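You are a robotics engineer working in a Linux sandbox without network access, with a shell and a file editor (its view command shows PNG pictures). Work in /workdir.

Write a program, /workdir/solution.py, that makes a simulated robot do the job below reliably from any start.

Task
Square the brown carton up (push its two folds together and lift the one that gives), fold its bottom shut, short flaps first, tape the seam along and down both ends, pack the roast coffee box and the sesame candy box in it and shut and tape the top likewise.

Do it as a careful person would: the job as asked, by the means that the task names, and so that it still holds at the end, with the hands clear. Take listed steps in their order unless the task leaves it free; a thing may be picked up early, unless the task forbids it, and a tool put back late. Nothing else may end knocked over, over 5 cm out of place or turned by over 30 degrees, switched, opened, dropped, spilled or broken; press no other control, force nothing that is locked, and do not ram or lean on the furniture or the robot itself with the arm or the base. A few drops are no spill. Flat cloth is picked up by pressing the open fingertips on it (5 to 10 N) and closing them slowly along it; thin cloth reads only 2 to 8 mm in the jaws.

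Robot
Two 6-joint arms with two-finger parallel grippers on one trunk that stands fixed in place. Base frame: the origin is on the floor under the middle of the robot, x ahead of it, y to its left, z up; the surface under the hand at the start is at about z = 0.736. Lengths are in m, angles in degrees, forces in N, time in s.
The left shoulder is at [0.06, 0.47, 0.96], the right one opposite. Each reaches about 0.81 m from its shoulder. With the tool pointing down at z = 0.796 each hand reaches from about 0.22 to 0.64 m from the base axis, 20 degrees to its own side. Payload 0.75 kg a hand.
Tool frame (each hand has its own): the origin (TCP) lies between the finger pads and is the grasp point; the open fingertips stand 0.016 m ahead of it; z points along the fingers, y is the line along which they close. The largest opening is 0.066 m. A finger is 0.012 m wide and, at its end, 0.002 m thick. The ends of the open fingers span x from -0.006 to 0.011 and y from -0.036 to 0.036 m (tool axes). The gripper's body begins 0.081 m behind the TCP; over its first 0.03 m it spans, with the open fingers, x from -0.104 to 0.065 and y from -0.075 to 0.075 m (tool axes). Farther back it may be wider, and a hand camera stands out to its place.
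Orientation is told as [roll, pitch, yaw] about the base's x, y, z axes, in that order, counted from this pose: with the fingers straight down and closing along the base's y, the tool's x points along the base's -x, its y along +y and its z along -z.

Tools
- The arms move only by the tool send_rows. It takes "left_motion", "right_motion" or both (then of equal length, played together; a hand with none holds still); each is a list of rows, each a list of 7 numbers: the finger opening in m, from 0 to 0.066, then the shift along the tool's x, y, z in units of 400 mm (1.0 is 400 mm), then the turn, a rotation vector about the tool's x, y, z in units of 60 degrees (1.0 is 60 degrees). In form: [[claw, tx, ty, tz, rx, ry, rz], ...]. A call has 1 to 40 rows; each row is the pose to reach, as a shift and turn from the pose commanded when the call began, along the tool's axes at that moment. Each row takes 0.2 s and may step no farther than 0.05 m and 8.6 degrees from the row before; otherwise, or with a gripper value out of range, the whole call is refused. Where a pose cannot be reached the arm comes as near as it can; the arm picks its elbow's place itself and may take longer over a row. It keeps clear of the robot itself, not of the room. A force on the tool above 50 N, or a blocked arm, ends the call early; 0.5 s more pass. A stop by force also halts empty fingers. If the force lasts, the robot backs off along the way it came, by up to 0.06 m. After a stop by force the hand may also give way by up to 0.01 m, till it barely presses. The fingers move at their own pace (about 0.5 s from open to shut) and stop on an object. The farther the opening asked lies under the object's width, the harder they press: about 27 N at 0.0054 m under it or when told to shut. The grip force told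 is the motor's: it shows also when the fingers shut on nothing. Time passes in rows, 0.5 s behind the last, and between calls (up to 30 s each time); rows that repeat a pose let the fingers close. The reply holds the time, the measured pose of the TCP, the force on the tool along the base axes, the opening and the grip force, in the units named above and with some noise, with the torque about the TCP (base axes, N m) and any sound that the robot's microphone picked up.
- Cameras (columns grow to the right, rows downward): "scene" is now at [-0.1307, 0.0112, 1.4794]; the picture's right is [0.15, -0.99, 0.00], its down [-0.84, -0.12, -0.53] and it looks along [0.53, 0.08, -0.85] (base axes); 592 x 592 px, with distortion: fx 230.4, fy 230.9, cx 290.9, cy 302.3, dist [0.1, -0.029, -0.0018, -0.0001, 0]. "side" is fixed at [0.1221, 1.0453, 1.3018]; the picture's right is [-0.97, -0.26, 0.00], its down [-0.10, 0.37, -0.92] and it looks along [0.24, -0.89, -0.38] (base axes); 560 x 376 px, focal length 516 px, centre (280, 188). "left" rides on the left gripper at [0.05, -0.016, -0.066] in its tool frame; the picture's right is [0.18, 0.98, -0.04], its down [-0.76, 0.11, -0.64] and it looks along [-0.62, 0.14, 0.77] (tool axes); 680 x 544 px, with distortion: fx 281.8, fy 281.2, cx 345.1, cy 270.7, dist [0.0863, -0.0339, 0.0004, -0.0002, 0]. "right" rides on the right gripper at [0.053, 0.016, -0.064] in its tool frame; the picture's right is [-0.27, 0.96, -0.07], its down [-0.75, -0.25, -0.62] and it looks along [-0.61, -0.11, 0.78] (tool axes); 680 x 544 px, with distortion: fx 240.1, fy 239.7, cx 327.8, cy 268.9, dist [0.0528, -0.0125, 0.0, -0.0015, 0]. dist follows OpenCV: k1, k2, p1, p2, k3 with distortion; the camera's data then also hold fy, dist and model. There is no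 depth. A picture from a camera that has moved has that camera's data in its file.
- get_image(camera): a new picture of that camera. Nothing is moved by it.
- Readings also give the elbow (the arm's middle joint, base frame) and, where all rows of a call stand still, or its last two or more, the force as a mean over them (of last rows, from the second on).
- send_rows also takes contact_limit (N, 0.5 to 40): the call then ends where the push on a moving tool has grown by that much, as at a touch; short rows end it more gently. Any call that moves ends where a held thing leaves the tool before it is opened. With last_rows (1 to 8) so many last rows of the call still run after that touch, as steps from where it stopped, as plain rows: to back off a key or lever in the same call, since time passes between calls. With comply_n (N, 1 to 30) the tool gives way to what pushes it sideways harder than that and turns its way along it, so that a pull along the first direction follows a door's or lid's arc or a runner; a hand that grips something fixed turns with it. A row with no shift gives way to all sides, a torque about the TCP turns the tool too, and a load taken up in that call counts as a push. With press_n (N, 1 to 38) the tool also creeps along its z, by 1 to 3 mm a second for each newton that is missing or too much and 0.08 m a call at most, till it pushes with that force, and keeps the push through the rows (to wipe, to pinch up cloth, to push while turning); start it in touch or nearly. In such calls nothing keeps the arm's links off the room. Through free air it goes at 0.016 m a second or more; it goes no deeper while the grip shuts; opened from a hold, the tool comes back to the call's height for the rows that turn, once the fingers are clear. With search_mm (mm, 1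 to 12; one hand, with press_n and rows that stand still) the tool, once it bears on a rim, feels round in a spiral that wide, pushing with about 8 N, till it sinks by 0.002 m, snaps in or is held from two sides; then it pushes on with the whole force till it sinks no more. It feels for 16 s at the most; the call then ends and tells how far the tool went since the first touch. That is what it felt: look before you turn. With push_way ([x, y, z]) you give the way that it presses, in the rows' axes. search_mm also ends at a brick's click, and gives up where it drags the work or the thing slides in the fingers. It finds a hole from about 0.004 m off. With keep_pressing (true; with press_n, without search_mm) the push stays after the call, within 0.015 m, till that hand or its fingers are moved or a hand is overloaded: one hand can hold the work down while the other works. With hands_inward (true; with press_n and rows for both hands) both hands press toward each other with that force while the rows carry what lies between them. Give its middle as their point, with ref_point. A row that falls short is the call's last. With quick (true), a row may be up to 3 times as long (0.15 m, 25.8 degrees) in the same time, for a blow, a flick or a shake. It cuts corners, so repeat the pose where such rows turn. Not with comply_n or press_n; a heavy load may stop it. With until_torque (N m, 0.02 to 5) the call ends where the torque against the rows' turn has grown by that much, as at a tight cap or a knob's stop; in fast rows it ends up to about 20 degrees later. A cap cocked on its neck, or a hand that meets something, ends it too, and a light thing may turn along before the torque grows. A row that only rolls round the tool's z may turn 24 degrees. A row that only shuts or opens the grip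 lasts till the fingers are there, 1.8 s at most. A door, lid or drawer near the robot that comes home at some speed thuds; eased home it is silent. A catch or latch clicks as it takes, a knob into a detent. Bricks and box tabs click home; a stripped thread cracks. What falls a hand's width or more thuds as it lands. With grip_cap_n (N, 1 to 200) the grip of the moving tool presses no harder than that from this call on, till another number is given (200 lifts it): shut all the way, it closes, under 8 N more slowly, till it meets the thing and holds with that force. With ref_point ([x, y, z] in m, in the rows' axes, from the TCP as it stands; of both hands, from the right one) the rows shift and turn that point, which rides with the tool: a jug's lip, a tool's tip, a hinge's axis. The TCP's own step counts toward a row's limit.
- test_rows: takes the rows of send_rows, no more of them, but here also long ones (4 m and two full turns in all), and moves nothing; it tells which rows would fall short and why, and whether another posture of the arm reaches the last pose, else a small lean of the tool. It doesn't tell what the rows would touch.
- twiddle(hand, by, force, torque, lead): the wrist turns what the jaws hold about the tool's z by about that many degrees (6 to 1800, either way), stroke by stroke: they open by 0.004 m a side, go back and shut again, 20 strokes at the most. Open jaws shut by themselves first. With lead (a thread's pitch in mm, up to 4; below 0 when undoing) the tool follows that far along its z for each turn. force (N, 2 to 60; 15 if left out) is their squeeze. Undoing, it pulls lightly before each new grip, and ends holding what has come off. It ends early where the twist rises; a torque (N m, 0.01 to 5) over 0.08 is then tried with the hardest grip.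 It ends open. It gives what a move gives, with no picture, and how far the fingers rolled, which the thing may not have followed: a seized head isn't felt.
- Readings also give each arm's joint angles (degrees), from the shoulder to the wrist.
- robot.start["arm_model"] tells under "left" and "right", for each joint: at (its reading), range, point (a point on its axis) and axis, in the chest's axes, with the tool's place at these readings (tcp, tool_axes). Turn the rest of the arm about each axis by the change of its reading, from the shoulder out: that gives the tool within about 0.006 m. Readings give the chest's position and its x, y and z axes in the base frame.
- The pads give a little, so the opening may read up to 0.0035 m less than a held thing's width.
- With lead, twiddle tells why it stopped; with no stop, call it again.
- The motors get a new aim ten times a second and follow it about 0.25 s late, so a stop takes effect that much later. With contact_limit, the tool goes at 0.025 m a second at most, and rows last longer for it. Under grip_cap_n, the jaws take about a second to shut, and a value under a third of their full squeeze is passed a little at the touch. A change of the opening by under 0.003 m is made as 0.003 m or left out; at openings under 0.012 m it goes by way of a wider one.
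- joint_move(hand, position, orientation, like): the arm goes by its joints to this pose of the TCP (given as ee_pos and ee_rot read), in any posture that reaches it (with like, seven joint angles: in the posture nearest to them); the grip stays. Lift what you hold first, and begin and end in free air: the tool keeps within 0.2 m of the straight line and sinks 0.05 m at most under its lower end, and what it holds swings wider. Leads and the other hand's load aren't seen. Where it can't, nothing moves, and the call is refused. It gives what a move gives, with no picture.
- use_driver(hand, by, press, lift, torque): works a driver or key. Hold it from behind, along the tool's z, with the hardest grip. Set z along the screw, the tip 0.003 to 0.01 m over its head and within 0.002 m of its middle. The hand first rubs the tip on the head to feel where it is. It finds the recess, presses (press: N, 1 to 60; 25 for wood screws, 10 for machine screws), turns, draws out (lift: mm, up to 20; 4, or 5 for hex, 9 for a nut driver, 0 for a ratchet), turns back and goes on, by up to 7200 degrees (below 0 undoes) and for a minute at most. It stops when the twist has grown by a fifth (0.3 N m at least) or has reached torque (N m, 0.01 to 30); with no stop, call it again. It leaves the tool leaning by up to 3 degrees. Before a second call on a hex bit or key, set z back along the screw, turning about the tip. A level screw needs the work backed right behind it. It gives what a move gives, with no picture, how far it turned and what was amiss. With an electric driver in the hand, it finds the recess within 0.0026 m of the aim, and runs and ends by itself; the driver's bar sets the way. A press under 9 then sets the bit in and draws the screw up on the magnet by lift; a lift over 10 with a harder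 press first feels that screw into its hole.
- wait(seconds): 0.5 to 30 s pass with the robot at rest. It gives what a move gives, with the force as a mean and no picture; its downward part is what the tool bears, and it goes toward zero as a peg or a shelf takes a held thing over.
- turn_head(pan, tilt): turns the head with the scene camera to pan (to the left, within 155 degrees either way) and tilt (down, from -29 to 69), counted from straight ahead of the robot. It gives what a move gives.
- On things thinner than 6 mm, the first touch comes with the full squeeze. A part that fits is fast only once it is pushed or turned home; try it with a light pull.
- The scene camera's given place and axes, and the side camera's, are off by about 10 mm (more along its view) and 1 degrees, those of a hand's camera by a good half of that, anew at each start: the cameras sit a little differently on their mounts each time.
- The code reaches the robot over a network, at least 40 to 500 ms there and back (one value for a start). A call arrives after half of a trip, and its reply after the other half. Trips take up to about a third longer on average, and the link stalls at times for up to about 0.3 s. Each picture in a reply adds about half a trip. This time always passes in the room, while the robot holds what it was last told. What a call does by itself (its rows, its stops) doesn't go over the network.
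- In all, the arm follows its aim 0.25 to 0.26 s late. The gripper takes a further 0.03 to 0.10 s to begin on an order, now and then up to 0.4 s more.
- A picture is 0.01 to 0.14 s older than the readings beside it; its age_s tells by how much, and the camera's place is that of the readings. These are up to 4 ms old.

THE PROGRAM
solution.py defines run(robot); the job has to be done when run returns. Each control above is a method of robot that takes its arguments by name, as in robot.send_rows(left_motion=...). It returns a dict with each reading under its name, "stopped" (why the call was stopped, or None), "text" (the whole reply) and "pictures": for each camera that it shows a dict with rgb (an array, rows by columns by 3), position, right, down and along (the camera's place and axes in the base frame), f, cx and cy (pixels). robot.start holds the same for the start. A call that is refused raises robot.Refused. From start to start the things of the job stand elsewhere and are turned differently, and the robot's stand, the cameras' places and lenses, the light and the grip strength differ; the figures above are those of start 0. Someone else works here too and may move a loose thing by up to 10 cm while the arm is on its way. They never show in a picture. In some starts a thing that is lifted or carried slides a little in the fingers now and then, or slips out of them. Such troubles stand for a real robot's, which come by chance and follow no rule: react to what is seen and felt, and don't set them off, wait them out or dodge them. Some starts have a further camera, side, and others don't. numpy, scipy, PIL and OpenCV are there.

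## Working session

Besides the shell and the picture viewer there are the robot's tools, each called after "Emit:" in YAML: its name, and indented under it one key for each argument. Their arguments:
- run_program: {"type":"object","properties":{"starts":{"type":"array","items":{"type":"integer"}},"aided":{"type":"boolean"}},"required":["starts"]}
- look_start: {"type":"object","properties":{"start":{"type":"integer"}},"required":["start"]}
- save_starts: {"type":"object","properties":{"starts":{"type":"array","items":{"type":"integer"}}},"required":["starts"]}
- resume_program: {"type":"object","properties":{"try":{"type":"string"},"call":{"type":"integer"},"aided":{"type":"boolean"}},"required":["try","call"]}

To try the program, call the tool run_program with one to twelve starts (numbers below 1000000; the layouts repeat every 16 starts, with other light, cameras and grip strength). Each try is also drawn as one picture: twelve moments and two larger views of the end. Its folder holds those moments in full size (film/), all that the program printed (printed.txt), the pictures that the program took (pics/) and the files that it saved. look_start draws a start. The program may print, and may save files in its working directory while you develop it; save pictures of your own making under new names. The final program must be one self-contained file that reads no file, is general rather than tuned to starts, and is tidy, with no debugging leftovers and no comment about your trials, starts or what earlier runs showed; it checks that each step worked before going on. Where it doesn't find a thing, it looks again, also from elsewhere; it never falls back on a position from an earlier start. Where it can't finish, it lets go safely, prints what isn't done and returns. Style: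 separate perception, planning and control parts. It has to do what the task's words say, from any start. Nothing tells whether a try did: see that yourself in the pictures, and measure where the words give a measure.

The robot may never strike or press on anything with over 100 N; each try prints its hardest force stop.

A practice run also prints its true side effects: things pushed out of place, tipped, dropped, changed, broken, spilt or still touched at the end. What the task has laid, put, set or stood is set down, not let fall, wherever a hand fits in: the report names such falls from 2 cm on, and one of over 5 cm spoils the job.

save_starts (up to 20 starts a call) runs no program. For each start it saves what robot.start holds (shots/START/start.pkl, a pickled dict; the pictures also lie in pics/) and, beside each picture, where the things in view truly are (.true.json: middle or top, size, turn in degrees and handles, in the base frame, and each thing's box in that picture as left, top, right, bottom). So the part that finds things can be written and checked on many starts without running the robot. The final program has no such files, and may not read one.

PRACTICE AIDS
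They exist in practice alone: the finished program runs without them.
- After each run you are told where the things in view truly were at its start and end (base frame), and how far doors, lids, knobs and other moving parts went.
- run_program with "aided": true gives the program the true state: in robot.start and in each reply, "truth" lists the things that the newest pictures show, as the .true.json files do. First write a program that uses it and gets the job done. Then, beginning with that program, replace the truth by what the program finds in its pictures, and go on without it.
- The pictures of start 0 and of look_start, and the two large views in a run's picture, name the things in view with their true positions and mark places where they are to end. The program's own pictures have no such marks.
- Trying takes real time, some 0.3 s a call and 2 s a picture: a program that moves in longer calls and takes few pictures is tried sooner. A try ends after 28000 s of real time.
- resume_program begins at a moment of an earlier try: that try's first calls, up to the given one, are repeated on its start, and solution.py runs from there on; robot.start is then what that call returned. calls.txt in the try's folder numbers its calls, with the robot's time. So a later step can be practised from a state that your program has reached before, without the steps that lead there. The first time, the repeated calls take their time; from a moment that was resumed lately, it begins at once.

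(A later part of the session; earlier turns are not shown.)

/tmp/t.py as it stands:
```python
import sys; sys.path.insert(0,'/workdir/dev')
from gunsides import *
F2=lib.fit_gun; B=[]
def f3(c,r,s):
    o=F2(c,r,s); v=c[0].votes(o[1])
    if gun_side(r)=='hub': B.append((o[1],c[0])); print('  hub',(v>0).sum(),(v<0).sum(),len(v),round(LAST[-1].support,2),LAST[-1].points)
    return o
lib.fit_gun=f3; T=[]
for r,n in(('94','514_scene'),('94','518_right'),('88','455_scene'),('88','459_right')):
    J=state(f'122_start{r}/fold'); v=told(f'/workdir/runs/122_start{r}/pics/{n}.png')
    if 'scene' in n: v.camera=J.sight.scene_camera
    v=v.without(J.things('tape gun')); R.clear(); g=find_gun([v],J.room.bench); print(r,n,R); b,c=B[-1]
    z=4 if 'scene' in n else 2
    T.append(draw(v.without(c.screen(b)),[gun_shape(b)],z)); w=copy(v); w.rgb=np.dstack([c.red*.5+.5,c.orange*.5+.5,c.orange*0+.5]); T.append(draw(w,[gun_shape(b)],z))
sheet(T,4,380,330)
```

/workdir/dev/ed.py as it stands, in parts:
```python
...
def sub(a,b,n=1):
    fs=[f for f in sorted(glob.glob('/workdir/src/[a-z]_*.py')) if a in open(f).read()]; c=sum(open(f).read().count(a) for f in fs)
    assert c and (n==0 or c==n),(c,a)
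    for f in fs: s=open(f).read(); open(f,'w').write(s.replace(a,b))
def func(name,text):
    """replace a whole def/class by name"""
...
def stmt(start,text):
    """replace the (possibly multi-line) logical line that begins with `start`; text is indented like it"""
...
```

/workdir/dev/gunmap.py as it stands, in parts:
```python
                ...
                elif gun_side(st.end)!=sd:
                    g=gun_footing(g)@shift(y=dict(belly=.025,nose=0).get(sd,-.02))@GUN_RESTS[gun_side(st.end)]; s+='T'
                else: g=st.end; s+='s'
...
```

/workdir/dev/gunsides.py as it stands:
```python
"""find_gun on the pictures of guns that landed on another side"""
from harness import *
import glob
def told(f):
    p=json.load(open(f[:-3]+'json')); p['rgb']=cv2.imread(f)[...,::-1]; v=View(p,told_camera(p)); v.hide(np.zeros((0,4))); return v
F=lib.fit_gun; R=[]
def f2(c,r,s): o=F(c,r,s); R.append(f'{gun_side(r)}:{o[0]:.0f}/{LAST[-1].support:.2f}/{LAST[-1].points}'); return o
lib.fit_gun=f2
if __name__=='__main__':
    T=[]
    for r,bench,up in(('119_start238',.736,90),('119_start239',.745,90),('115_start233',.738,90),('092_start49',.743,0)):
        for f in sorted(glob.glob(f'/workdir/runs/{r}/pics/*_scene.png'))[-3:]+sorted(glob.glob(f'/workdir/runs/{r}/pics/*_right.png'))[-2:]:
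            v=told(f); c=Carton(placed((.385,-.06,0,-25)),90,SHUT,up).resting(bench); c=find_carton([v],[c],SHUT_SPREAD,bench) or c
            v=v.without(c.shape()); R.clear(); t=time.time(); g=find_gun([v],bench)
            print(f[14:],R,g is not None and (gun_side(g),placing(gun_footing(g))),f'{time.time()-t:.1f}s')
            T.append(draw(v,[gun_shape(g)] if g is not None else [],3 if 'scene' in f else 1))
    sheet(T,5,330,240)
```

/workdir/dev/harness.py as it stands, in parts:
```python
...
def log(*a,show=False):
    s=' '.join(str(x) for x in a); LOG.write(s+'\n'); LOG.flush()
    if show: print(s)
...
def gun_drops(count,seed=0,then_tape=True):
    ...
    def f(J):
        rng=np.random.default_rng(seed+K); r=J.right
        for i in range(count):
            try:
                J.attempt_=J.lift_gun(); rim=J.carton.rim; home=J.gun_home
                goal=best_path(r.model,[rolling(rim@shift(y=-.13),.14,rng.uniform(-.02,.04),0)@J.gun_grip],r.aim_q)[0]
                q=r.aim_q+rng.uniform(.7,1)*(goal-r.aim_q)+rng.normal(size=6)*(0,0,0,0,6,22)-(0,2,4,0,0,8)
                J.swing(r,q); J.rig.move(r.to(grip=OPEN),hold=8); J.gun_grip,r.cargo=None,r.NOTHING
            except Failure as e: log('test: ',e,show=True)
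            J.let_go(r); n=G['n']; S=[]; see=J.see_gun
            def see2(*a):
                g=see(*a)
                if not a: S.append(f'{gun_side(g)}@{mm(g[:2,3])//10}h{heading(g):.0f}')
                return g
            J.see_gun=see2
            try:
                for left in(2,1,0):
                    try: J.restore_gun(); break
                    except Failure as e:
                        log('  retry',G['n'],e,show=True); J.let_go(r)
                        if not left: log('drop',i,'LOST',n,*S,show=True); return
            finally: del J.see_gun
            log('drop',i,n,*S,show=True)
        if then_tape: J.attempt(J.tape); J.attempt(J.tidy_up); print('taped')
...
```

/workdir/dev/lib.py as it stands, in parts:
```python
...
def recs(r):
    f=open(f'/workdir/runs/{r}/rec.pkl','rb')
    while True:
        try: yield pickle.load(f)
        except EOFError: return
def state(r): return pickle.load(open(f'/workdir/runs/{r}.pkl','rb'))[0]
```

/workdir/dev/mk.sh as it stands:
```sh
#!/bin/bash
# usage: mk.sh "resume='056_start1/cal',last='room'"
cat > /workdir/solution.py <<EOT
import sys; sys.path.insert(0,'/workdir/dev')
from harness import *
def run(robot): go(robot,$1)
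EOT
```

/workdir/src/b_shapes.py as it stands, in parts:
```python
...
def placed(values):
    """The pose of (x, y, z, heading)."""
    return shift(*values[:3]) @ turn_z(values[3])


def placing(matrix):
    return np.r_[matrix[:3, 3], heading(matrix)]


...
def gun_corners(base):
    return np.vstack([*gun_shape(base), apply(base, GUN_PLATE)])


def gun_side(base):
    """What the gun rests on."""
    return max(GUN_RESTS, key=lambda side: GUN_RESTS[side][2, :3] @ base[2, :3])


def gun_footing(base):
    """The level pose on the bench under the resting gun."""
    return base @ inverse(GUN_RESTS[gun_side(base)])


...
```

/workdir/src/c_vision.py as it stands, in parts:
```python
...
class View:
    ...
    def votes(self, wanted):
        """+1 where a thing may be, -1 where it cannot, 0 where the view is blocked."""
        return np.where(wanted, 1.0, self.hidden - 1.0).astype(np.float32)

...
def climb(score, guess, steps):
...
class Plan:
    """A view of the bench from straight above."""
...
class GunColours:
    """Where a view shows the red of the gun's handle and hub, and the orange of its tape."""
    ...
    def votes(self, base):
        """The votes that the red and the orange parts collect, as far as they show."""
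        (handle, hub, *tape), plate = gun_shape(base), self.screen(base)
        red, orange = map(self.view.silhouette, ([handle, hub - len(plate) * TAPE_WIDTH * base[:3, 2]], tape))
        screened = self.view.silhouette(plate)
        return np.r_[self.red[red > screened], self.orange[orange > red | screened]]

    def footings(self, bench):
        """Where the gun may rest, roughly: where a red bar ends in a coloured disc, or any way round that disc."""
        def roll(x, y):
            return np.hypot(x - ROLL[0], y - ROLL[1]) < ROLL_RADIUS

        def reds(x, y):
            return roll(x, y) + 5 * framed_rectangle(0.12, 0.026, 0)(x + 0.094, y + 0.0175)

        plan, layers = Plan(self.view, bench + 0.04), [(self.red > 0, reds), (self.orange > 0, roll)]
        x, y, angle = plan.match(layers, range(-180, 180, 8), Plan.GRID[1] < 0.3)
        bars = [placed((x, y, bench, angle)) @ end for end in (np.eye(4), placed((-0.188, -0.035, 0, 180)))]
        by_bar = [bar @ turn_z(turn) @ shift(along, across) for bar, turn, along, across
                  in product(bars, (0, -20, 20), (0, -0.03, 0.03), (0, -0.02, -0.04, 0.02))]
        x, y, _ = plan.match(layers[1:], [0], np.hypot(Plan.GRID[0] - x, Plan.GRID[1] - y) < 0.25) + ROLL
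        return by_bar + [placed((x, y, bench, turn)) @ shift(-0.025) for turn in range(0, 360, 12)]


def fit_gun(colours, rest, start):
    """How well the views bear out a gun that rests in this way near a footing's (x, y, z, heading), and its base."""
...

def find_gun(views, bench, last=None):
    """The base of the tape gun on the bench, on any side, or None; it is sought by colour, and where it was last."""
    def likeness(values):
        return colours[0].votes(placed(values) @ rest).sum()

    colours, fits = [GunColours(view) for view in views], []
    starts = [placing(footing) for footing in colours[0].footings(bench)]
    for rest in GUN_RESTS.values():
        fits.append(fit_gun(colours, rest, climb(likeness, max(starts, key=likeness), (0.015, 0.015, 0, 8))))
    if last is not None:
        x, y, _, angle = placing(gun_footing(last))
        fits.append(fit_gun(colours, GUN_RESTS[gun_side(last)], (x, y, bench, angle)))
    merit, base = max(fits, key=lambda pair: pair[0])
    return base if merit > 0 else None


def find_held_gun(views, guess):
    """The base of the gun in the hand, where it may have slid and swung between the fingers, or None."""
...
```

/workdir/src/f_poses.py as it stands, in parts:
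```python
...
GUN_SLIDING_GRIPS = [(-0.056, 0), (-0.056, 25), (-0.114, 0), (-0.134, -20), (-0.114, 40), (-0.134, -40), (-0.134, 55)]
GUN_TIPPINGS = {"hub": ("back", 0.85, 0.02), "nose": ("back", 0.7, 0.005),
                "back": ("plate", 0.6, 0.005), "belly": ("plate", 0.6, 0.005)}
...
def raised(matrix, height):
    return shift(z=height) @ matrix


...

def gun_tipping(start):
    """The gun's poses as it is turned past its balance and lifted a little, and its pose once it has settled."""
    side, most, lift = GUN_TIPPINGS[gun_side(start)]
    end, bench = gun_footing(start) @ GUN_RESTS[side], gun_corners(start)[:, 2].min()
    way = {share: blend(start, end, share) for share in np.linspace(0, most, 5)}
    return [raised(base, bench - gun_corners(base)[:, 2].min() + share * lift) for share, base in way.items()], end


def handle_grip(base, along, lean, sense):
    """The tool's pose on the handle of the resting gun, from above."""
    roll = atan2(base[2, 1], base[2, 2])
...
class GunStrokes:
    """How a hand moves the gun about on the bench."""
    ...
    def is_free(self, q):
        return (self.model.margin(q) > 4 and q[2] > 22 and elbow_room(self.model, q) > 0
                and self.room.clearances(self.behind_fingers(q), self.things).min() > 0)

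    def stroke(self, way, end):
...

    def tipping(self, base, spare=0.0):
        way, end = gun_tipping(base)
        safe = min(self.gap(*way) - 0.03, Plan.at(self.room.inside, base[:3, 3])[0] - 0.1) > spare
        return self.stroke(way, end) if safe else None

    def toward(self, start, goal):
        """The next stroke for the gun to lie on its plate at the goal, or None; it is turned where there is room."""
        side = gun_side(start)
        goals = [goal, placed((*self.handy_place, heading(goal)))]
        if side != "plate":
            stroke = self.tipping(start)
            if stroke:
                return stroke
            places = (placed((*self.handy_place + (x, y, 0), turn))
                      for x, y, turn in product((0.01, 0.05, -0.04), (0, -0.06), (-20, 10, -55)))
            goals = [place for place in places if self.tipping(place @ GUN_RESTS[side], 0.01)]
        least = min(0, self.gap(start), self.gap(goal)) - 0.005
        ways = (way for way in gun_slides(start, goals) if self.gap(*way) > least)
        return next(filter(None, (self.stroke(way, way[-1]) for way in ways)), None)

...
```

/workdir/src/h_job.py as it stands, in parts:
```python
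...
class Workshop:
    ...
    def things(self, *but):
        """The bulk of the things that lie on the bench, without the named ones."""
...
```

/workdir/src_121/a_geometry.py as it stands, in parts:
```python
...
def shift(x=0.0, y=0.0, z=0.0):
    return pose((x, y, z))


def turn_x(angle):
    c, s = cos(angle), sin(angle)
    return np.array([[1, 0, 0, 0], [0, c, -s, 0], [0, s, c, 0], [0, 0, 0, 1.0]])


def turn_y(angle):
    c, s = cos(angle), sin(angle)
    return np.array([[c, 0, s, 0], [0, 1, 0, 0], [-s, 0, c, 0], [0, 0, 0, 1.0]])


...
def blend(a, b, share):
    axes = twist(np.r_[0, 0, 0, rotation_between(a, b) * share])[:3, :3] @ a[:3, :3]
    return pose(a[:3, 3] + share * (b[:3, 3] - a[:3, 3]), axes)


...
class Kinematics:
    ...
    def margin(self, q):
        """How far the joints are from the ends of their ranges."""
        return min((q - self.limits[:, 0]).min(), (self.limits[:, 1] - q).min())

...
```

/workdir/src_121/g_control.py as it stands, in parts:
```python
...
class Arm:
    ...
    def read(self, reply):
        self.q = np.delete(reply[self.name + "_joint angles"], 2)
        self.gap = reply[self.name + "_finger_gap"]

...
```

View /tmp/m.png

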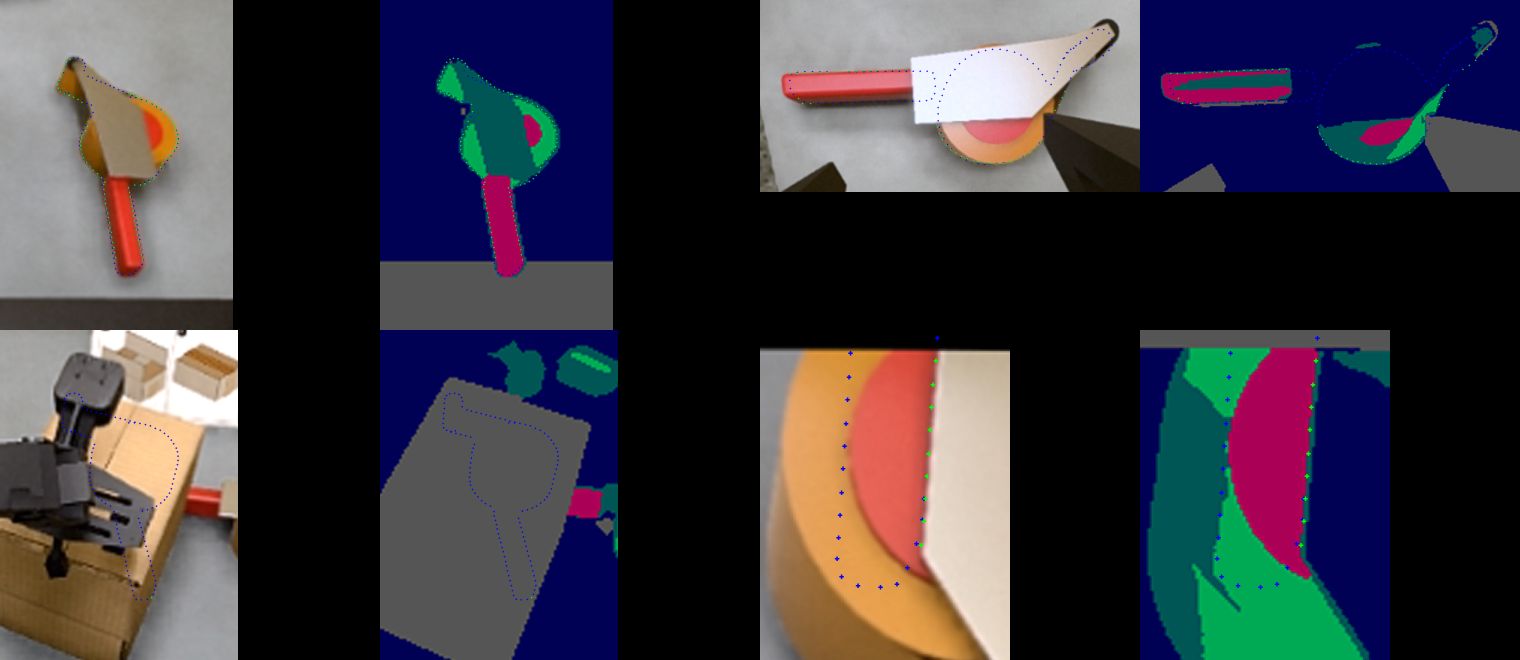

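```bash
cd /workdir/dev && python3 - <<'E'
from lib import *
for r in recs('122_start80'):
    if r['n'] in(491,496,498,562): print(r['n'],r['q'].round(0))
E
python3 - <<'E'
from ed import *
func('find_gun','''
def find_gun(views, bench, last=None):
    """The base of the tape gun on the bench, on any side, or None; it is sought by colour, and where it was last."""
    def likeness(values):
        return colours[0].votes(placed(values) @ rest).clip(min=-0.5).sum()

    colours, fits = [GunColours(view) for view in views], []
    guesses = [placing(footing) for footing in colours[0].footings(bench)]
    for rest in GUN_RESTS.values():
        starts = (climb(likeness, guess, (0.015, 0.015, 0, 8)) for guess in sorted(guesses, key=likeness)[-3:])
        fits.append(fit_gun(colours, rest, max(starts, key=likeness)))
    if last is not None:
        x, y, _, angle = placing(gun_footing(last))
        fits.append(fit_gun(colours, GUN_RESTS[gun_side(last)], (x, y, bench, angle)))
    merit, base = max(fits, key=lambda pair: pair[0])
    return base if merit > 0 else None
''')
sub('range(-180, 180, 8), Plan.GRID[1] < 0.3)','range(-180, 180, 8), (Plan.GRID[0] > 0.22) & (Plan.GRID[1] < 0.3))')
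sub('''        return (self.model.margin(q) > 4 and q[2] > 22 and elbow_room''','''        return (self.model.margin(q) > 4 and q[2] > 22 and abs(q[4]) > 12 and elbow_room''')
E
python3 /tmp/t.py; time python3 guntrue.py 122 122 | cut -c1-230
```

```text
491 [ 17.  15. 141.  -5.  23.  48.]
496 [ -35.   40.  144.   77.   75. -107.]
498 [ -36.   40.  144.   76.   74. -106.]
562 [ 17.  10. 146. 121. -15. -81.]
  hub 986 102 1264 0.96 95
94 514_scene ['plate:0/0.65/30', 'belly:-0/0.28/22', 'hub:558/0.96/95', 'back:0/0.47/15', 'nose:0/0.38/16']
  hub 2843 1714 6030 0.7 39
94 518_right ['plate:-0/0.24/26', 'belly:-0/0.12/5', 'hub:-238/0.70/39', 'back:-0/0.11/4', 'nose:0/0.00/0']
  hub 807 104 1415 0.94 48
88 455_scene ['plate:-0/0.45/46', 'belly:-0/0.35/14', 'hub:430/0.94/48', 'back:-0/0.20/15', 'nose:-0/0.24/20']
  hub 1544 897 2618 0.4 10
88 459_right ['plate:-0/0.39/9', 'belly:-0/0.40/8', 'hub:-0/0.40/10', 'back:-0/0.36/8', 'nose:0/0.00/0']
Counter({np.True_: 96})
(0.43, [0.43, 0], 0.88, '122_start94/v450')
(0.51, [0.51], 1.0, '122_start86/v464')
(0.52, [0.52], 0.98, '122_start86/v514')
(0.59, [0.59], 0.98, '122_start86/v392')
(0.6, [0.55, 0.6], 0.88, '122_start88/v395')
(0.6, [0.6], 0.99, '122_start86/v724')
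(0.61, [0.61], 0.98, '122_start86/v740')
(0.62, [0.62], 0.95, '122_start86/v375')
(0.63, [0.5, 0.64], 0.73, '122_start86/v379')
(0.64, [0.64], 0.86, '122_start80/v402')
(0.65, [0.65], 0.98, '122_start94/v377')
(0.66, [0.59, 0.67], 0.79, '122_start86/v396')
real	3m23.186s
user	3m22.639s
sys	0m0.980s
```

```bash
cd /workdir/dev && python3 - <<'E'
from ed import *
stmt('GUN_TIPPINGS = {','''GUN_TIPPINGS = {"hub": ("back", -3, 270, -0.025, -0.085), "nose": ("back", 0, 270, -0.02, 0),
                "back": ("plate", 8, 324, 0, 0), "belly": ("plate", 3, 36, 0, 0)}''')
func('gun_tipping','''
def gun_tipping(start):
    """The gun's poses as it is rolled past its balance, and the pose in which it settles from there."""
    side, rise, roll, onward, sideways = GUN_TIPPINGS[gun_side(start)]
    footing, bench = gun_footing(start) @ shift(y=sideways), gun_corners(start)[:, 2].min() + 0.002
    tipped = footing @ turn_y(-rise) @ turn_x(roll) @ shift(z=-0.029)
    way = [blend(start, tipped, share) for share in (0.25, 0.5, 0.75, 1)]
    return ([start] + [raised(base, bench - gun_corners(base)[:, 2].min()) for base in way],
            footing @ shift(onward) @ GUN_RESTS[side])
''')
func('tipping','''
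    def tipping(self, base, spare=0.0):
        way, end = gun_tipping(base)
        safe = min(self.gap(*way) - 0.03, *Plan.at(self.room.inside, [base[:3, 3], end[:3, 3]]) - 0.09) > spare
        return self.stroke(way, end) if safe else None
''')
sub('product((0.01, 0.05, -0.04), (0, -0.06), (-20, 10, -55))','product((0.01, 0.05, -0.04), (0, -0.06, 0.06), (-20, 10, -55, 40))')
s=open('gunmap.py').read().replace("g=gun_footing(g)@shift(y=dict(belly=.025,nose=0).get(sd,-.02))@GUN_RESTS[gun_side(st.end)]","g=gun_footing(st.end)@shift(y=dict(belly=.025,back=-.02).get(sd,0))@GUN_RESTS[gun_side(st.end)]"); open('gunmap.py','w').write(s)
E
(timeout 570 python3 gunmap.py 2 1 > /tmp/g1.txt 2>&1 & timeout 570 python3 gunmap.py 2 0 > /tmp/g2.txt 2>&1; wait); cat /tmp/g1.txt /tmp/g2.txt | cut -c1-250
```

```text
0 hub [ 0.43 -0.55  0.74 90.13] dddddddddd False [ 0.36 -0.45  0.74 90.13] home [  0.42  -0.53   0.74 -29.28] 3s
0 hub [  0.45  -0.45   0.74 173.07] dddddddddd False [  0.36  -0.45   0.74 173.07] home [  0.42  -0.53   0.74 -29.28] 3s
8 hub [  0.45  -0.54   0.73 116.81] dddddddddd False [  0.36  -0.45   0.73 116.81] home [ 0.43 -0.54  0.73  4.78] 1s
8 hub [  0.6   -0.62   0.73 110.29] dddddddddd False [  0.36  -0.45   0.73 110.29] home [ 0.43 -0.54  0.73  4.78] 1s
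[(('back', np.True_), 32), (('belly', np.True_), 32), (('hub', np.False_), 4), (('hub', np.True_), 28), (('n', 'back'), 96), (('n', 'belly'), 83), (('n', 'hub'), 154), (('n', 'nose'), 122), (('n', 'plate'), 37), (('nose', np.True_), 32), (('plate', n
0 hub [ 0.43 -0.55  0.74 90.13] dddddddddd False [ 0.36 -0.45  0.74 90.13] home [  0.41  -0.53   0.74 -29.25] 3s
0 hub [  0.45  -0.45   0.74 173.07] dddddddddd False [  0.36  -0.45   0.74 173.07] home [  0.41  -0.53   0.74 -29.25] 3s
5 first slide [np.True_, np.True_]
8 first slide [np.True_, np.True_]
[(('back', np.True_), 32), (('belly', np.True_), 32), (('hub', np.False_), 2), (('hub', np.True_), 30), (('n', 'back'), 95), (('n', 'belly'), 83), (('n', 'hub'), 144), (('n', 'nose'), 123), (('n', 'plate'), 37), (('nose', np.True_), 32), (('plate', n
```

```bash
cd /workdir/dev && cat > /tmp/t2.py <<'E'
import sys; sys.path.insert(0,'/workdir/dev')
from harness import *
for r in sys.argv[1:]:
    J=state(f'122_start{r}/fold'); P=GunStrokes(J.right.model,J.room,J.things('tape gun')); print(r,P.handy_place)
    for x in(.36,.41,.46,.51):
        for y in(-.45,-.51,-.57):
            print(x,y,[h for h in range(-180,180,20) if P.tipping(placed((x,y,J.room.bench,h))@GUN_RESTS['hub'],.01)])
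E
(python3 /tmp/t2.py 80 > /tmp/g1.txt & python3 /tmp/t2.py 94 > /tmp/g2.txt; wait); cat /tmp/g1.txt /tmp/g2.txt
```

```text
80 [ 0.36  -0.45   0.736]
0.36 -0.45 []
0.36 -0.51 []
0.36 -0.57 []
0.41 -0.45 []
0.41 -0.51 [-140]
0.41 -0.57 [-140]
0.46 -0.45 []
0.46 -0.51 [-40]
0.46 -0.57 [-40]
0.51 -0.45 []
0.51 -0.51 [-60, -40]
0.51 -0.57 [-60, -40]
94 [ 0.41  -0.45   0.735]
0.36 -0.45 []
0.36 -0.51 []
0.36 -0.57 []
0.41 -0.45 [20, 40]
0.41 -0.51 [-160, -140]
0.41 -0.57 [-180, -160, -140]
0.46 -0.45 [-40, -20, 0, 20]
0.46 -0.51 [-140, -120, -40, -20]
0.46 -0.57 [-180, -160, -140, -120, -40]
0.51 -0.45 [-60, -40, -20]
0.51 -0.51 [-140, -120, -100, -60, -40, -20]
0.51 -0.57 [-140, -120, -100, -80, -60, -40]
```

```bash
cd /workdir/dev && python3 - <<'E'
from ed import *
stmt('places = (placed((*self.handy_place + (x, y, 0), turn))','''places = (placed((x, self.model.shoulder[1] - y, self.room.bench, turn))
          for x, y, turn in product((0.48, 0.44, 0.51), (0.04, 0.09, -0.02), (-40, -20, -140)))''')
E
(timeout 570 python3 gunmap.py 2 1 > /tmp/g1.txt 2>&1 & timeout 570 python3 gunmap.py 2 0 > /tmp/g2.txt 2>&1; wait); cat /tmp/g1.txt /tmp/g2.txt | sed 's/np\.//g' | cut -c1-290
```

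```text
0 back [  0.45  -0.6    0.74 169.17] ssssssssss False [  0.48  -0.56   0.74 169.17] home [  0.42  -0.53   0.74 -29.28] 9s
8 hub [  0.45  -0.54   0.73 116.81] sdsdsTTs True [ 0.43 -0.54  0.73  4.78] home [ 0.43 -0.54  0.73  4.78] 1s
8 hub [  0.6   -0.62   0.73 110.29] dsdsdsTTs True [ 0.43 -0.54  0.73  4.78] home [ 0.43 -0.54  0.73  4.78] 1s
[(('back', False_), 1), (('back', True_), 31), (('belly', True_), 32), (('hub', True_), 32), (('n', 'back'), 103), (('n', 'belly'), 84), (('n', 'hub'), 140), (('n', 'nose'), 123), (('n', 'plate'), 37), (('nose', True_), 32), (('plate', True_), 32)]
0 back [  0.45  -0.6    0.74 169.17] ssssssssss False [  0.44  -0.51   0.74 169.17] home [  0.41  -0.53   0.74 -29.25] 12s
5 first slide [True_, True_]
8 first slide [True_, True_]
8 hub [  0.45  -0.54   0.73 116.81] sdsdTTs True [ 0.43 -0.55  0.73  4.58] home [ 0.43 -0.55  0.73  4.58] 1s
8 hub [  0.6   -0.62   0.73 110.29] dsdsdTTs True [ 0.43 -0.55  0.73  4.58] home [ 0.43 -0.55  0.73  4.58] 1s
[(('back', False_), 1), (('back', True_), 31), (('belly', True_), 32), (('hub', True_), 32), (('n', 'back'), 102), (('n', 'belly'), 84), (('n', 'hub'), 139), (('n', 'nose'), 124), (('n', 'plate'), 37), (('nose', True_), 32), (('plate', True_), 32)]
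```

```bash
cd /workdir && python3 - <<'E'
s=open('dev/harness.py').read()
s=s.replace("log('drop',i,'LOST',n,*S,show=True)","log('drop',i,'LOST',n,*S[:9],show=True)")
open('dev/harness.py','w').write(s)
E
dev/mk.sh "last='fold',extra=gun_drops(5,0,False)"
```

```text
(no output)
```

Emit:
run_program:
  starts: [86,94,80,88]
  aided: true

```text
start 86: the program ran to its end; ended at 1308 s after 654 calls; force stops 0; side effects: gift carton back bottom is still touched; gift carton front bottom is still touched; picture: runs/123_start86/film.png
truly, at the start (base frame, m): brown carton middle [0.5, -0.165, 0.733], turned -107.0 degrees; roast coffee box middle [0.357, 0.103, 0.76], turned 47.0 degrees; brown carton inside top [0.457, -0.152, 0.81], turned -107.0 degrees; sesame candy box middle [0.501, 0.174, 0.751], turned -91.0 degrees; brown carton back bottom flap middle [0.371, -0.282, 0.742], turned to 0.0 degrees (shut 90.0, open 0.0); brown carton back wall middle [0.456, -0.308, 0.742], turned to 178.0 degrees (shut 90.0, open 0.0); brown carton right bottom flap middle [0.364, -0.317, 0.735], turned to -0.0 degrees (shut 90.0, open 0.0); brown carton front bottom flap middle [0.415, -0.139, 0.733], turned to 0.0 degrees (shut 90.0, open 0.0); brown carton left bottom flap middle [0.429, -0.107, 0.739], turned to 0.0 degrees (shut 90.0, open 0.0); brown carton back top flap middle [0.541, -0.335, 0.742], turned to 0.0 degrees (shut 90.0, open 0.0); brown carton left wall middle [0.51, -0.132, 0.739], turned to 2.0 degrees (shut 90.0, open 0.0); yellow lantern pane middle [0.437, 0.927, 0.791], turned -85.0 degrees; brown carton front top flap middle [0.585, -0.191, 0.733], turned to 0.0 degrees (shut 90.0, open 0.0); brown carton left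 top flap middle [0.591, -0.157, 0.739], turned to 0.0 degrees (shut 90.0, open 0.0); red lantern pane middle [0.494, 0.931, 0.791], turned -85.0 degrees; green lantern pane middle [0.547, 0.936, 0.791], turned -85.0 degrees
truly, at the end (base frame, m): brown carton middle [0.346, -0.123, 0.858], turned -28.0 degrees; roast coffee box middle [0.515, 0.451, 0.76], turned 177.0 degrees; brown carton inside top [0.382, -0.055, 0.902], turned -28.0 degrees; sesame candy box middle [0.349, 0.36, 0.751], turned -22.0 degrees; brown carton left bottom flap middle [0.318, -0.022, 0.904], turned to 90.0 degrees (shut 90.0, open 0.0); brown carton front bottom flap middle [0.364, -0.089, 0.908], turned to 90.3 degrees (shut 90.0, open 0.0); brown carton back bottom flap middle [0.403, -0.023, 0.908], turned to 90.3 degrees (shut 90.0, open 0.0); brown carton left wall middle [0.285, -0.003, 0.857], turned to 88.8 degrees (shut 90.0, open 0.0); brown carton back wall middle [0.421, 0.011, 0.857], turned to 91.2 degrees (shut 90.0, open 0.0); brown carton right bottom flap middle [0.449, -0.09, 0.904], turned to 90.0 degrees (shut 90.0, open 0.0); brown carton left top flap middle [0.285, -0.003, 0.773], turned to 0.0 degrees (shut 90.0, open 0.0); brown carton back top flap middle [0.42, 0.009, 0.769], turned to 3.7 degrees (shut 90.0, open 0.0); brown carton front top flap middle [0.346, -0.123, 0.769], turned to 0.4 degrees (shut 90.0, open 0.0); brown carton right wall middle [0.482, -0.109, 0.858], turned to 88.8 degrees (shut 90.0, open 0.0); brown carton right top flap middle [0.482, -0.109, 0.773], turned to -0.0 degrees (shut 90.0, open 0.0); red tape gun middle [0.611, -0.291, 0.808], turned -163.0 degrees
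truly, parts that move: brown carton back bottom flap turns from 90 (shut) to 0 (open) degrees: 0 at the start, -25.3 to 90.7 on the way, 90.3 at the end; brown carton back wall turns from 90 (shut) to 0 (open) degrees: 178 at the start, 45 to 178 on the way, 91.2 at the end; brown carton right bottom flap turns from 90 (shut) to 0 (open) degrees: -0 at the start, -1 to 103.9 on the way, 90 at the end; brown carton front bottom flap turns from 90 (shut) to 0 (open) degrees: 0 at the start, -83.1 to 90.3 on the way, 90.3 at the end; brown carton left bottom flap turns from 90 (shut) to 0 (open) degrees: 0 at the start, -4.9 to 100.2 on the way, 90 at the end; brown carton back top flap turns from 90 (shut) to 0 (open) degrees: 0 at the start, -0.3 to 6.7 on the way, 3.7 at the end; brown carton left wall turns from 90 (shut) to 0 (open) degrees: 2 at the start, 2 to 135 on the way, 88.8 at the end; brown carton front top flap turns from 90 (shut) to 0 (open) degrees: 0 at the start, -1.7 to 3.6 on the way, 0.4 at the end
reached fold 357 675.5
drop 0 373 hub@[ 44 -40]h134 hub@[ 49 -52]h-137 back@[ 43 -41]h-131 plate@[ 42 -41]h-130 plate@[ 53 -53]h0
drop 1 469 plate@[ 59 -29]h118 plate@[ 52 -37]h112 plate@[ 53 -53]h1
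drop 2 518 back@[ 69 -32]h159 back@[ 60 -37]h157 back@[ 51 -42]h154 back@[ 46 -54]h-39 plate@[ 48 -54]h-47 plate@[ 53 -53]h2
  retry 633 the tape gun is not to be seen
  retry 642 the tape gun is not to be seen
  retry 651 the tape gun is not to be seen
drop 3 LOST 616 back@[ 64 -23]h-176 nose@[ 58 -26]h-142 nose@[ 58 -26]h-142 nose@[ 58 -26]h-142

start 94: the program ran to its end; ended at 1325 s after 750 calls; force stops 0; side effects: gift carton back bottom is still touched; gift carton front bottom is still touched; picture: runs/123_start94/film.png
truly, at the start (base frame, m): brown carton middle [0.327, -0.134, 0.738], turned -95.0 degrees; roast coffee box middle [0.301, 0.06, 0.766], turned -4.0 degrees; brown carton inside top [0.282, -0.13, 0.814], turned -95.0 degrees; sesame candy box middle [0.468, -0.005, 0.756], turned -4.0 degrees; brown carton left wall middle [0.33, -0.099, 0.744], turned to 2.0 degrees (shut 90.0, open 0.0); brown carton left top flap middle [0.415, -0.106, 0.744], turned to 0.0 degrees (shut 90.0, open 0.0); brown carton left bottom flap middle [0.245, -0.091, 0.744], turned to 0.0 degrees (shut 90.0, open 0.0); brown carton back top flap middle [0.402, -0.291, 0.747], turned to 0.0 degrees (shut 90.0, open 0.0); brown carton front top flap middle [0.415, -0.141, 0.738], turned to 0.0 degrees (shut 90.0, open 0.0); brown carton front bottom flap middle [0.238, -0.126, 0.738], turned to 0.0 degrees (shut 90.0, open 0.0); red tape gun middle [0.432, -0.59, 0.765], turned -2.0 degrees; brown carton back wall middle [0.314, -0.283, 0.747], turned to 178.0 degrees (shut 90.0, open 0.0); brown carton back bottom flap middle [0.225, -0.275, 0.747], turned to 0.0 degrees (shut 90.0, open 0.0)
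truly, at the end (base frame, m): brown carton middle [0.363, -0.137, 0.862], turned -29.0 degrees; roast coffee box middle [0.59, 0.357, 0.766], turned -13.0 degrees; brown carton inside top [0.4, -0.071, 0.907], turned -29.0 degrees; sesame candy box middle [0.353, 0.343, 0.756], turned -25.0 degrees; brown carton left bottom flap middle [0.338, -0.037, 0.909], turned to 90.0 degrees (shut 90.0, open 0.0); brown carton left wall middle [0.306, -0.017, 0.862], turned to 87.4 degrees (shut 90.0, open 0.0); brown carton front bottom flap middle [0.381, -0.104, 0.913], turned to 90.3 degrees (shut 90.0, open 0.0); brown carton back bottom flap middle [0.425, -0.04, 0.913], turned to 90.3 degrees (shut 90.0, open 0.0); brown carton back wall middle [0.444, -0.007, 0.862], turned to 92.6 degrees (shut 90.0, open 0.0); brown carton right bottom flap middle [0.468, -0.107, 0.909], turned to 90.0 degrees (shut 90.0, open 0.0); brown carton left top flap middle [0.306, -0.017, 0.777], turned to 0.0 degrees (shut 90.0, open 0.0); brown carton front top flap middle [0.363, -0.137, 0.774], turned to 0.6 degrees (shut 90.0, open 0.0); brown carton back top flap middle [0.444, -0.007, 0.774], turned to 0.5 degrees (shut 90.0, open 0.0); brown carton right wall middle [0.501, -0.127, 0.862], turned to 87.4 degrees (shut 90.0, open 0.0); brown carton right top flap middle [0.501, -0.127, 0.778], turned to -0.0 degrees (shut 90.0, open 0.0); red tape gun middle [0.508, -0.588, 0.763], turned -126.0 degrees
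truly, parts that move: brown carton left wall turns from 90 (shut) to 0 (open) degrees: 2 at the start, 2 to 135 on the way, 87.4 at the end; brown carton left top flap turns from 90 (shut) to 0 (open) degrees: 0 at the start, 0 to 0 on the way, 0 at the end; brown carton left bottom flap turns from 90 (shut) to 0 (open) degrees: 0 at the start, -5.1 to 105.5 on the way, 90 at the end; brown carton back top flap turns from 90 (shut) to 0 (open) degrees: 0 at the start, -0.4 to 2.9 on the way, 0.5 at the end; brown carton front top flap turns from 90 (shut) to 0 (open) degrees: 0 at the start, -1 to 1.4 on the way, 0.6 at the end; brown carton front bottom flap turns from 90 (shut) to 0 (open) degrees: 0 at the start, -83 to 90.3 on the way, 90.3 at the end; brown carton back wall turns from 90 (shut) to 0 (open) degrees: 178 at the start, 45 to 178 on the way, 92.6 at the end; brown carton back bottom flap turns from 90 (shut) to 0 (open) degrees: 0 at the start, -24.9 to 90.7 on the way, 90.3 at the end
STOP 300 fold_short_flaps:540<fold:591 stopped in row 3 (left hand): the held thing left the tool; the commanded pose is now the measured one
reached fold 361 593.2
drop 0 377 plate@[ 70 -29]h112 plate@[ 62 -34]h108 plate@[ 53 -39]h106 plate@[ 43 -59]h-3
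drop 1 437 hub@[ 57 -45]h143 hub@[ 47 -52]h-40 back@[ 36 -58]h-37 back@[ 45 -54]h-40 plate@[ 46 -53]h-44 plate@[ 43 -59]h-1
  retry 686 the tape gun is not back in its place
drop 2 549 hub@[ 58 -46]h147 hub@[ 47 -52]h-22 back@[ 37 -60]h-18 back@[ 37 -60]h-18 back@[ 37 -60]h-18 back@[ 36 -61]h-20 back@[ 36 -61]h-20 back@[ 37 -61]h-19 back@[ 38 -57]h-11 back@[ 41 -49]h3 plate@[ 41 -48]h-1 plate@[ 43 -59]h-1
  retry 729 the tape gun is not to be seen
  retry 738 the tape gun is not to be seen
  retry 747 the tape gun is not to be seen
drop 3 LOST 723 hub@[ 51 -59]h-123 hub@[ 51 -59]h-123 hub@[ 51 -59]h-123

start 80: the program ran to its end; ended at 1915 s after 944 calls; force stops 0; side effects: gift carton back bottom is still touched; gift carton front bottom is still touched; picture: runs/123_start80/film.png
truly, at the start (base frame, m): roast coffee box middle [0.576, 0.08, 0.768], turned -14.0 degrees; brown carton inside top [0.383, -0.102, 0.815], turned -113.0 degrees; sesame candy box middle [0.372, 0.085, 0.758], turned -22.0 degrees; brown carton back wall middle [0.366, -0.258, 0.747], turned to 178.0 degrees (shut 90.0, open 0.0); brown carton back bottom flap middle [0.284, -0.224, 0.747], turned to 0.0 degrees (shut 90.0, open 0.0); brown carton right bottom flap middle [0.274, -0.258, 0.741], turned to -0.0 degrees (shut 90.0, open 0.0); brown carton back top flap middle [0.448, -0.292, 0.747], turned to 0.0 degrees (shut 90.0, open 0.0); brown carton front bottom flap middle [0.342, -0.085, 0.738], turned to 0.0 degrees (shut 90.0, open 0.0); brown carton left wall middle [0.437, -0.087, 0.744], turned to 2.0 degrees (shut 90.0, open 0.0); brown carton left bottom flap middle [0.359, -0.054, 0.744], turned to 0.0 degrees (shut 90.0, open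 0.0); brown carton front top flap middle [0.506, -0.153, 0.738], turned to 0.0 degrees (shut 90.0, open 0.0); brown carton left top flap middle [0.516, -0.119, 0.744], turned to 0.0 degrees (shut 90.0, open 0.0); yellow lantern pane middle [0.601, 0.911, 0.791], turned -97.0 degrees; red tape gun middle [0.417, -0.532, 0.765], turned -29.0 degrees; carton leaflet middle [0.728, -0.26, 0.869], turned -95.0 degrees; red lantern pane middle [0.653, 0.905, 0.791], turned -97.0 degrees
truly, at the end (base frame, m): brown carton middle [0.362, -0.131, 0.863], turned -24.0 degrees; roast coffee box middle [0.582, 0.394, 0.768], turned -8.0 degrees; brown carton inside top [0.393, -0.061, 0.907], turned -24.0 degrees; sesame candy box middle [0.388, 0.422, 0.758], turned -8.0 degrees; brown carton left bottom flap middle [0.327, -0.033, 0.909], turned to 90.0 degrees (shut 90.0, open 0.0); brown carton front bottom flap middle [0.377, -0.096, 0.913], turned to 90.3 degrees (shut 90.0, open 0.0); brown carton back bottom flap middle [0.413, -0.027, 0.913], turned to 90.3 degrees (shut 90.0, open 0.0); brown carton left wall middle [0.293, -0.017, 0.863], turned to 88.1 degrees (shut 90.0, open 0.0); brown carton back wall middle [0.428, 0.008, 0.863], turned to 91.9 degrees (shut 90.0, open 0.0); brown carton right bottom flap middle [0.463, -0.09, 0.909], turned to 90.0 degrees (shut 90.0, open 0.0); brown carton left top flap middle [0.293, -0.017, 0.778], turned to 0.0 degrees (shut 90.0, open 0.0); brown carton front top flap middle [0.362, -0.131, 0.774], turned to 0.4 degrees (shut 90.0, open 0.0); brown carton back top flap middle [0.428, 0.006, 0.774], turned to 2.6 degrees (shut 90.0, open 0.0); brown carton right wall middle [0.498, -0.107, 0.863], turned to 88.1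 degrees (shut 90.0, open 0.0); brown carton right top flap middle [0.498, -0.107, 0.778], turned to -0.0 degrees (shut 90.0, open 0.0)
truly, parts that move: brown carton back wall turns from 90 (shut) to 0 (open) degrees: 178 at the start, 45 to 178 on the way, 91.9 at the end; brown carton back bottom flap turns from 90 (shut) to 0 (open) degrees: 0 at the start, -24.3 to 90.6 on the way, 90.3 at the end; brown carton right bottom flap turns from 90 (shut) to 0 (open) degrees: -0 at the start, -0.7 to 103.1 on the way, 90 at the end; brown carton back top flap turns from 90 (shut) to 0 (open) degrees: 0 at the start, -0.1 to 5.7 on the way, 2.6 at the end; brown carton front bottom flap turns from 90 (shut) to 0 (open) degrees: 0 at the start, -82.6 to 90.3 on the way, 90.3 at the end; brown carton left wall turns from 90 (shut) to 0 (open) degrees: 2 at the start, 2 to 135 on the way, 88.1 at the end; brown carton left bottom flap turns from 90 (shut) to 0 (open) degrees: 0 at the start, -5.1 to 104.3 on the way, 90 at the end; brown carton front top flap turns from 90 (shut) to 0 (open) degrees: 0 at the start, -1 to 2 on the way, 0.4 at the end
reached fold 357 677.9
  retry 531 the tape gun is not back in its place
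drop 0 373 hub@[ 51 -55]h137 hub@[ 47 -51]h46 hub@[ 47 -56]h44 hub@[ 47 -51]h42 hub@[ 47 -56]h40 hub@[ 47 -51]h38 hub@[ 47 -56]h37 hub@[ 47 -51]h34 hub@[ 47 -56]h33 hub@[ 47 -51]h31 hub@[ 39 -47]h35 hub@[ 48 -56]h-39 back@[ 38 -63]h-34 back@[ 46 -54]h-40 plate@[ 46 -53]h-45 plate@[ 41 -54]h-29
  retry 791 the tape gun is not back in its place
drop 1 641 hub@[ 66 -52]h138 hub@[ 57 -51]h146 hub@[ 47 -49]h148 hub@[ 47 -56]h-166 hub@[ 51 -56]h-163 hub@[ 47 -56]h-160 hub@[ 51 -56]h-157 hub@[ 48 -56]h-154 hub@[ 51 -56]h-152 hub@[ 43 -50]h-146 hub@[ 48 -51]h-39 back@[ 36 -57]h-33 back@[ 46 -54]h-40 plate@[ 45 -53]h-47 plate@[ 40 -54]h-28
  retry 907 the tape gun is not to be seen
  retry 924 the tape gun is not to be seen
  retry 941 the tape gun is not to be seen
drop 2 LOST 882 back@[ 71 -40]h61

start 88: the program ran to its end; ended at 764 s after 426 calls; force stops 0; side effects: gift carton back bottom is still touched; gift carton front bottom is still touched; picture: runs/123_start88/film.png
truly, at the start (base frame, m): brown carton middle [0.355, -0.161, 0.733], turned -106.0 degrees; roast coffee box middle [0.484, 0.013, 0.759], turned -1.0 degrees; brown carton inside top [0.312, -0.149, 0.809], turned -106.0 degrees; sesame candy box middle [0.359, 0.098, 0.75], turned 5.0 degrees; brown carton back wall middle [0.313, -0.305, 0.742], turned to 178.0 degrees (shut 90.0, open 0.0); brown carton back top flap middle [0.399, -0.329, 0.742], turned to 0.0 degrees (shut 90.0, open 0.0); brown carton front top flap middle [0.44, -0.185, 0.733], turned to 0.0 degrees (shut 90.0, open 0.0); brown carton left wall middle [0.364, -0.127, 0.739], turned to 2.0 degrees (shut 90.0, open 0.0); brown carton left top flap middle [0.446, -0.15, 0.739], turned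 to 0.0 degrees (shut 90.0, open 0.0); brown carton left bottom flap middle [0.283, -0.104, 0.739], turned to 0.0 degrees (shut 90.0, open 0.0); brown carton back bottom flap middle [0.228, -0.281, 0.742], turned to 0.0 degrees (shut 90.0, open 0.0); brown carton front bottom flap middle [0.269, -0.136, 0.733], turned to 0.0 degrees (shut 90.0, open 0.0); carton leaflet middle [0.701, -0.285, 0.864], turned -92.0 degrees; red tape gun middle [0.355, -0.547, 0.76], turned 5.0 degrees
truly, at the end (base frame, m): brown carton middle [0.36, -0.133, 0.857], turned -24.0 degrees; roast coffee box middle [0.338, 0.407, 0.759], turned -12.0 degrees; brown carton inside top [0.391, -0.062, 0.902], turned -24.0 degrees; sesame candy box middle [0.529, 0.409, 0.75], turned -8.0 degrees; brown carton left bottom flap middle [0.325, -0.034, 0.904], turned to 90.0 degrees (shut 90.0, open 0.0); brown carton front bottom flap middle [0.376, -0.098, 0.908], turned to 90.3 degrees (shut 90.0, open 0.0); brown carton left wall middle [0.291, -0.017, 0.857], turned to 88.6 degrees (shut 90.0, open 0.0); brown carton back bottom flap middle [0.41, -0.029, 0.908], turned to 90.3 degrees (shut 90.0, open 0.0); brown carton back wall middle [0.426, 0.006, 0.857], turned to 91.4 degrees (shut 90.0, open 0.0); brown carton right bottom flap middle [0.461, -0.092, 0.904], turned to 90.0 degrees (shut 90.0, open 0.0); brown carton left top flap middle [0.291, -0.017, 0.772], turned to -0.0 degrees (shut 90.0, open 0.0); brown carton front top flap middle [0.36, -0.132, 0.769], turned to 1.4 degrees (shut 90.0, open 0.0); brown carton back top flap middle [0.426, 0.006, 0.769], turned to 0.8 degrees (shut 90.0, open 0.0); brown carton right wall middle [0.495, -0.109, 0.857], turned to 88.6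 degrees (shut 90.0, open 0.0); brown carton right top flap middle [0.494, -0.109, 0.773], turned to 1.1 degrees (shut 90.0, open 0.0); red tape gun middle [0.54, -0.119, 0.76], turned -103.0 degrees
truly, parts that move: brown carton back wall turns from 90 (shut) to 0 (open) degrees: 178 at the start, 45 to 178 on the way, 91.4 at the end; brown carton back top flap turns from 90 (shut) to 0 (open) degrees: 0 at the start, 0 to 2.4 on the way, 0.8 at the end; brown carton front top flap turns from 90 (shut) to 0 (open) degrees: 0 at the start, -0.8 to 1.7 on the way, 1.4 at the end; brown carton left wall turns from 90 (shut) to 0 (open) degrees: 2 at the start, 2 to 135 on the way, 88.6 at the end; brown carton left top flap turns from 90 (shut) to 0 (open) degrees: 0 at the start, 0 to 0 on the way, -0 at the end; brown carton left bottom flap turns from 90 (shut) to 0 (open) degrees: 0 at the start, -5.1 to 104.4 on the way, 90 at the end; brown carton back bottom flap turns from 90 (shut) to 0 (open) degrees: 0 at the start, -24.7 to 90.6 on the way, 90.3 at the end; brown carton front bottom flap turns from 90 (shut) to 0 (open) degrees: 0 at the start, -83.1 to 90.3 on the way, 90.3 at the end
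reached fold 356 629.4
  retry 398 the tape gun is not to be seen
  retry 410 the tape gun is not to be seen
  retry 423 the tape gun is not to be seen
drop 0 LOST 385 nose@[ 68 -45]h-1
```

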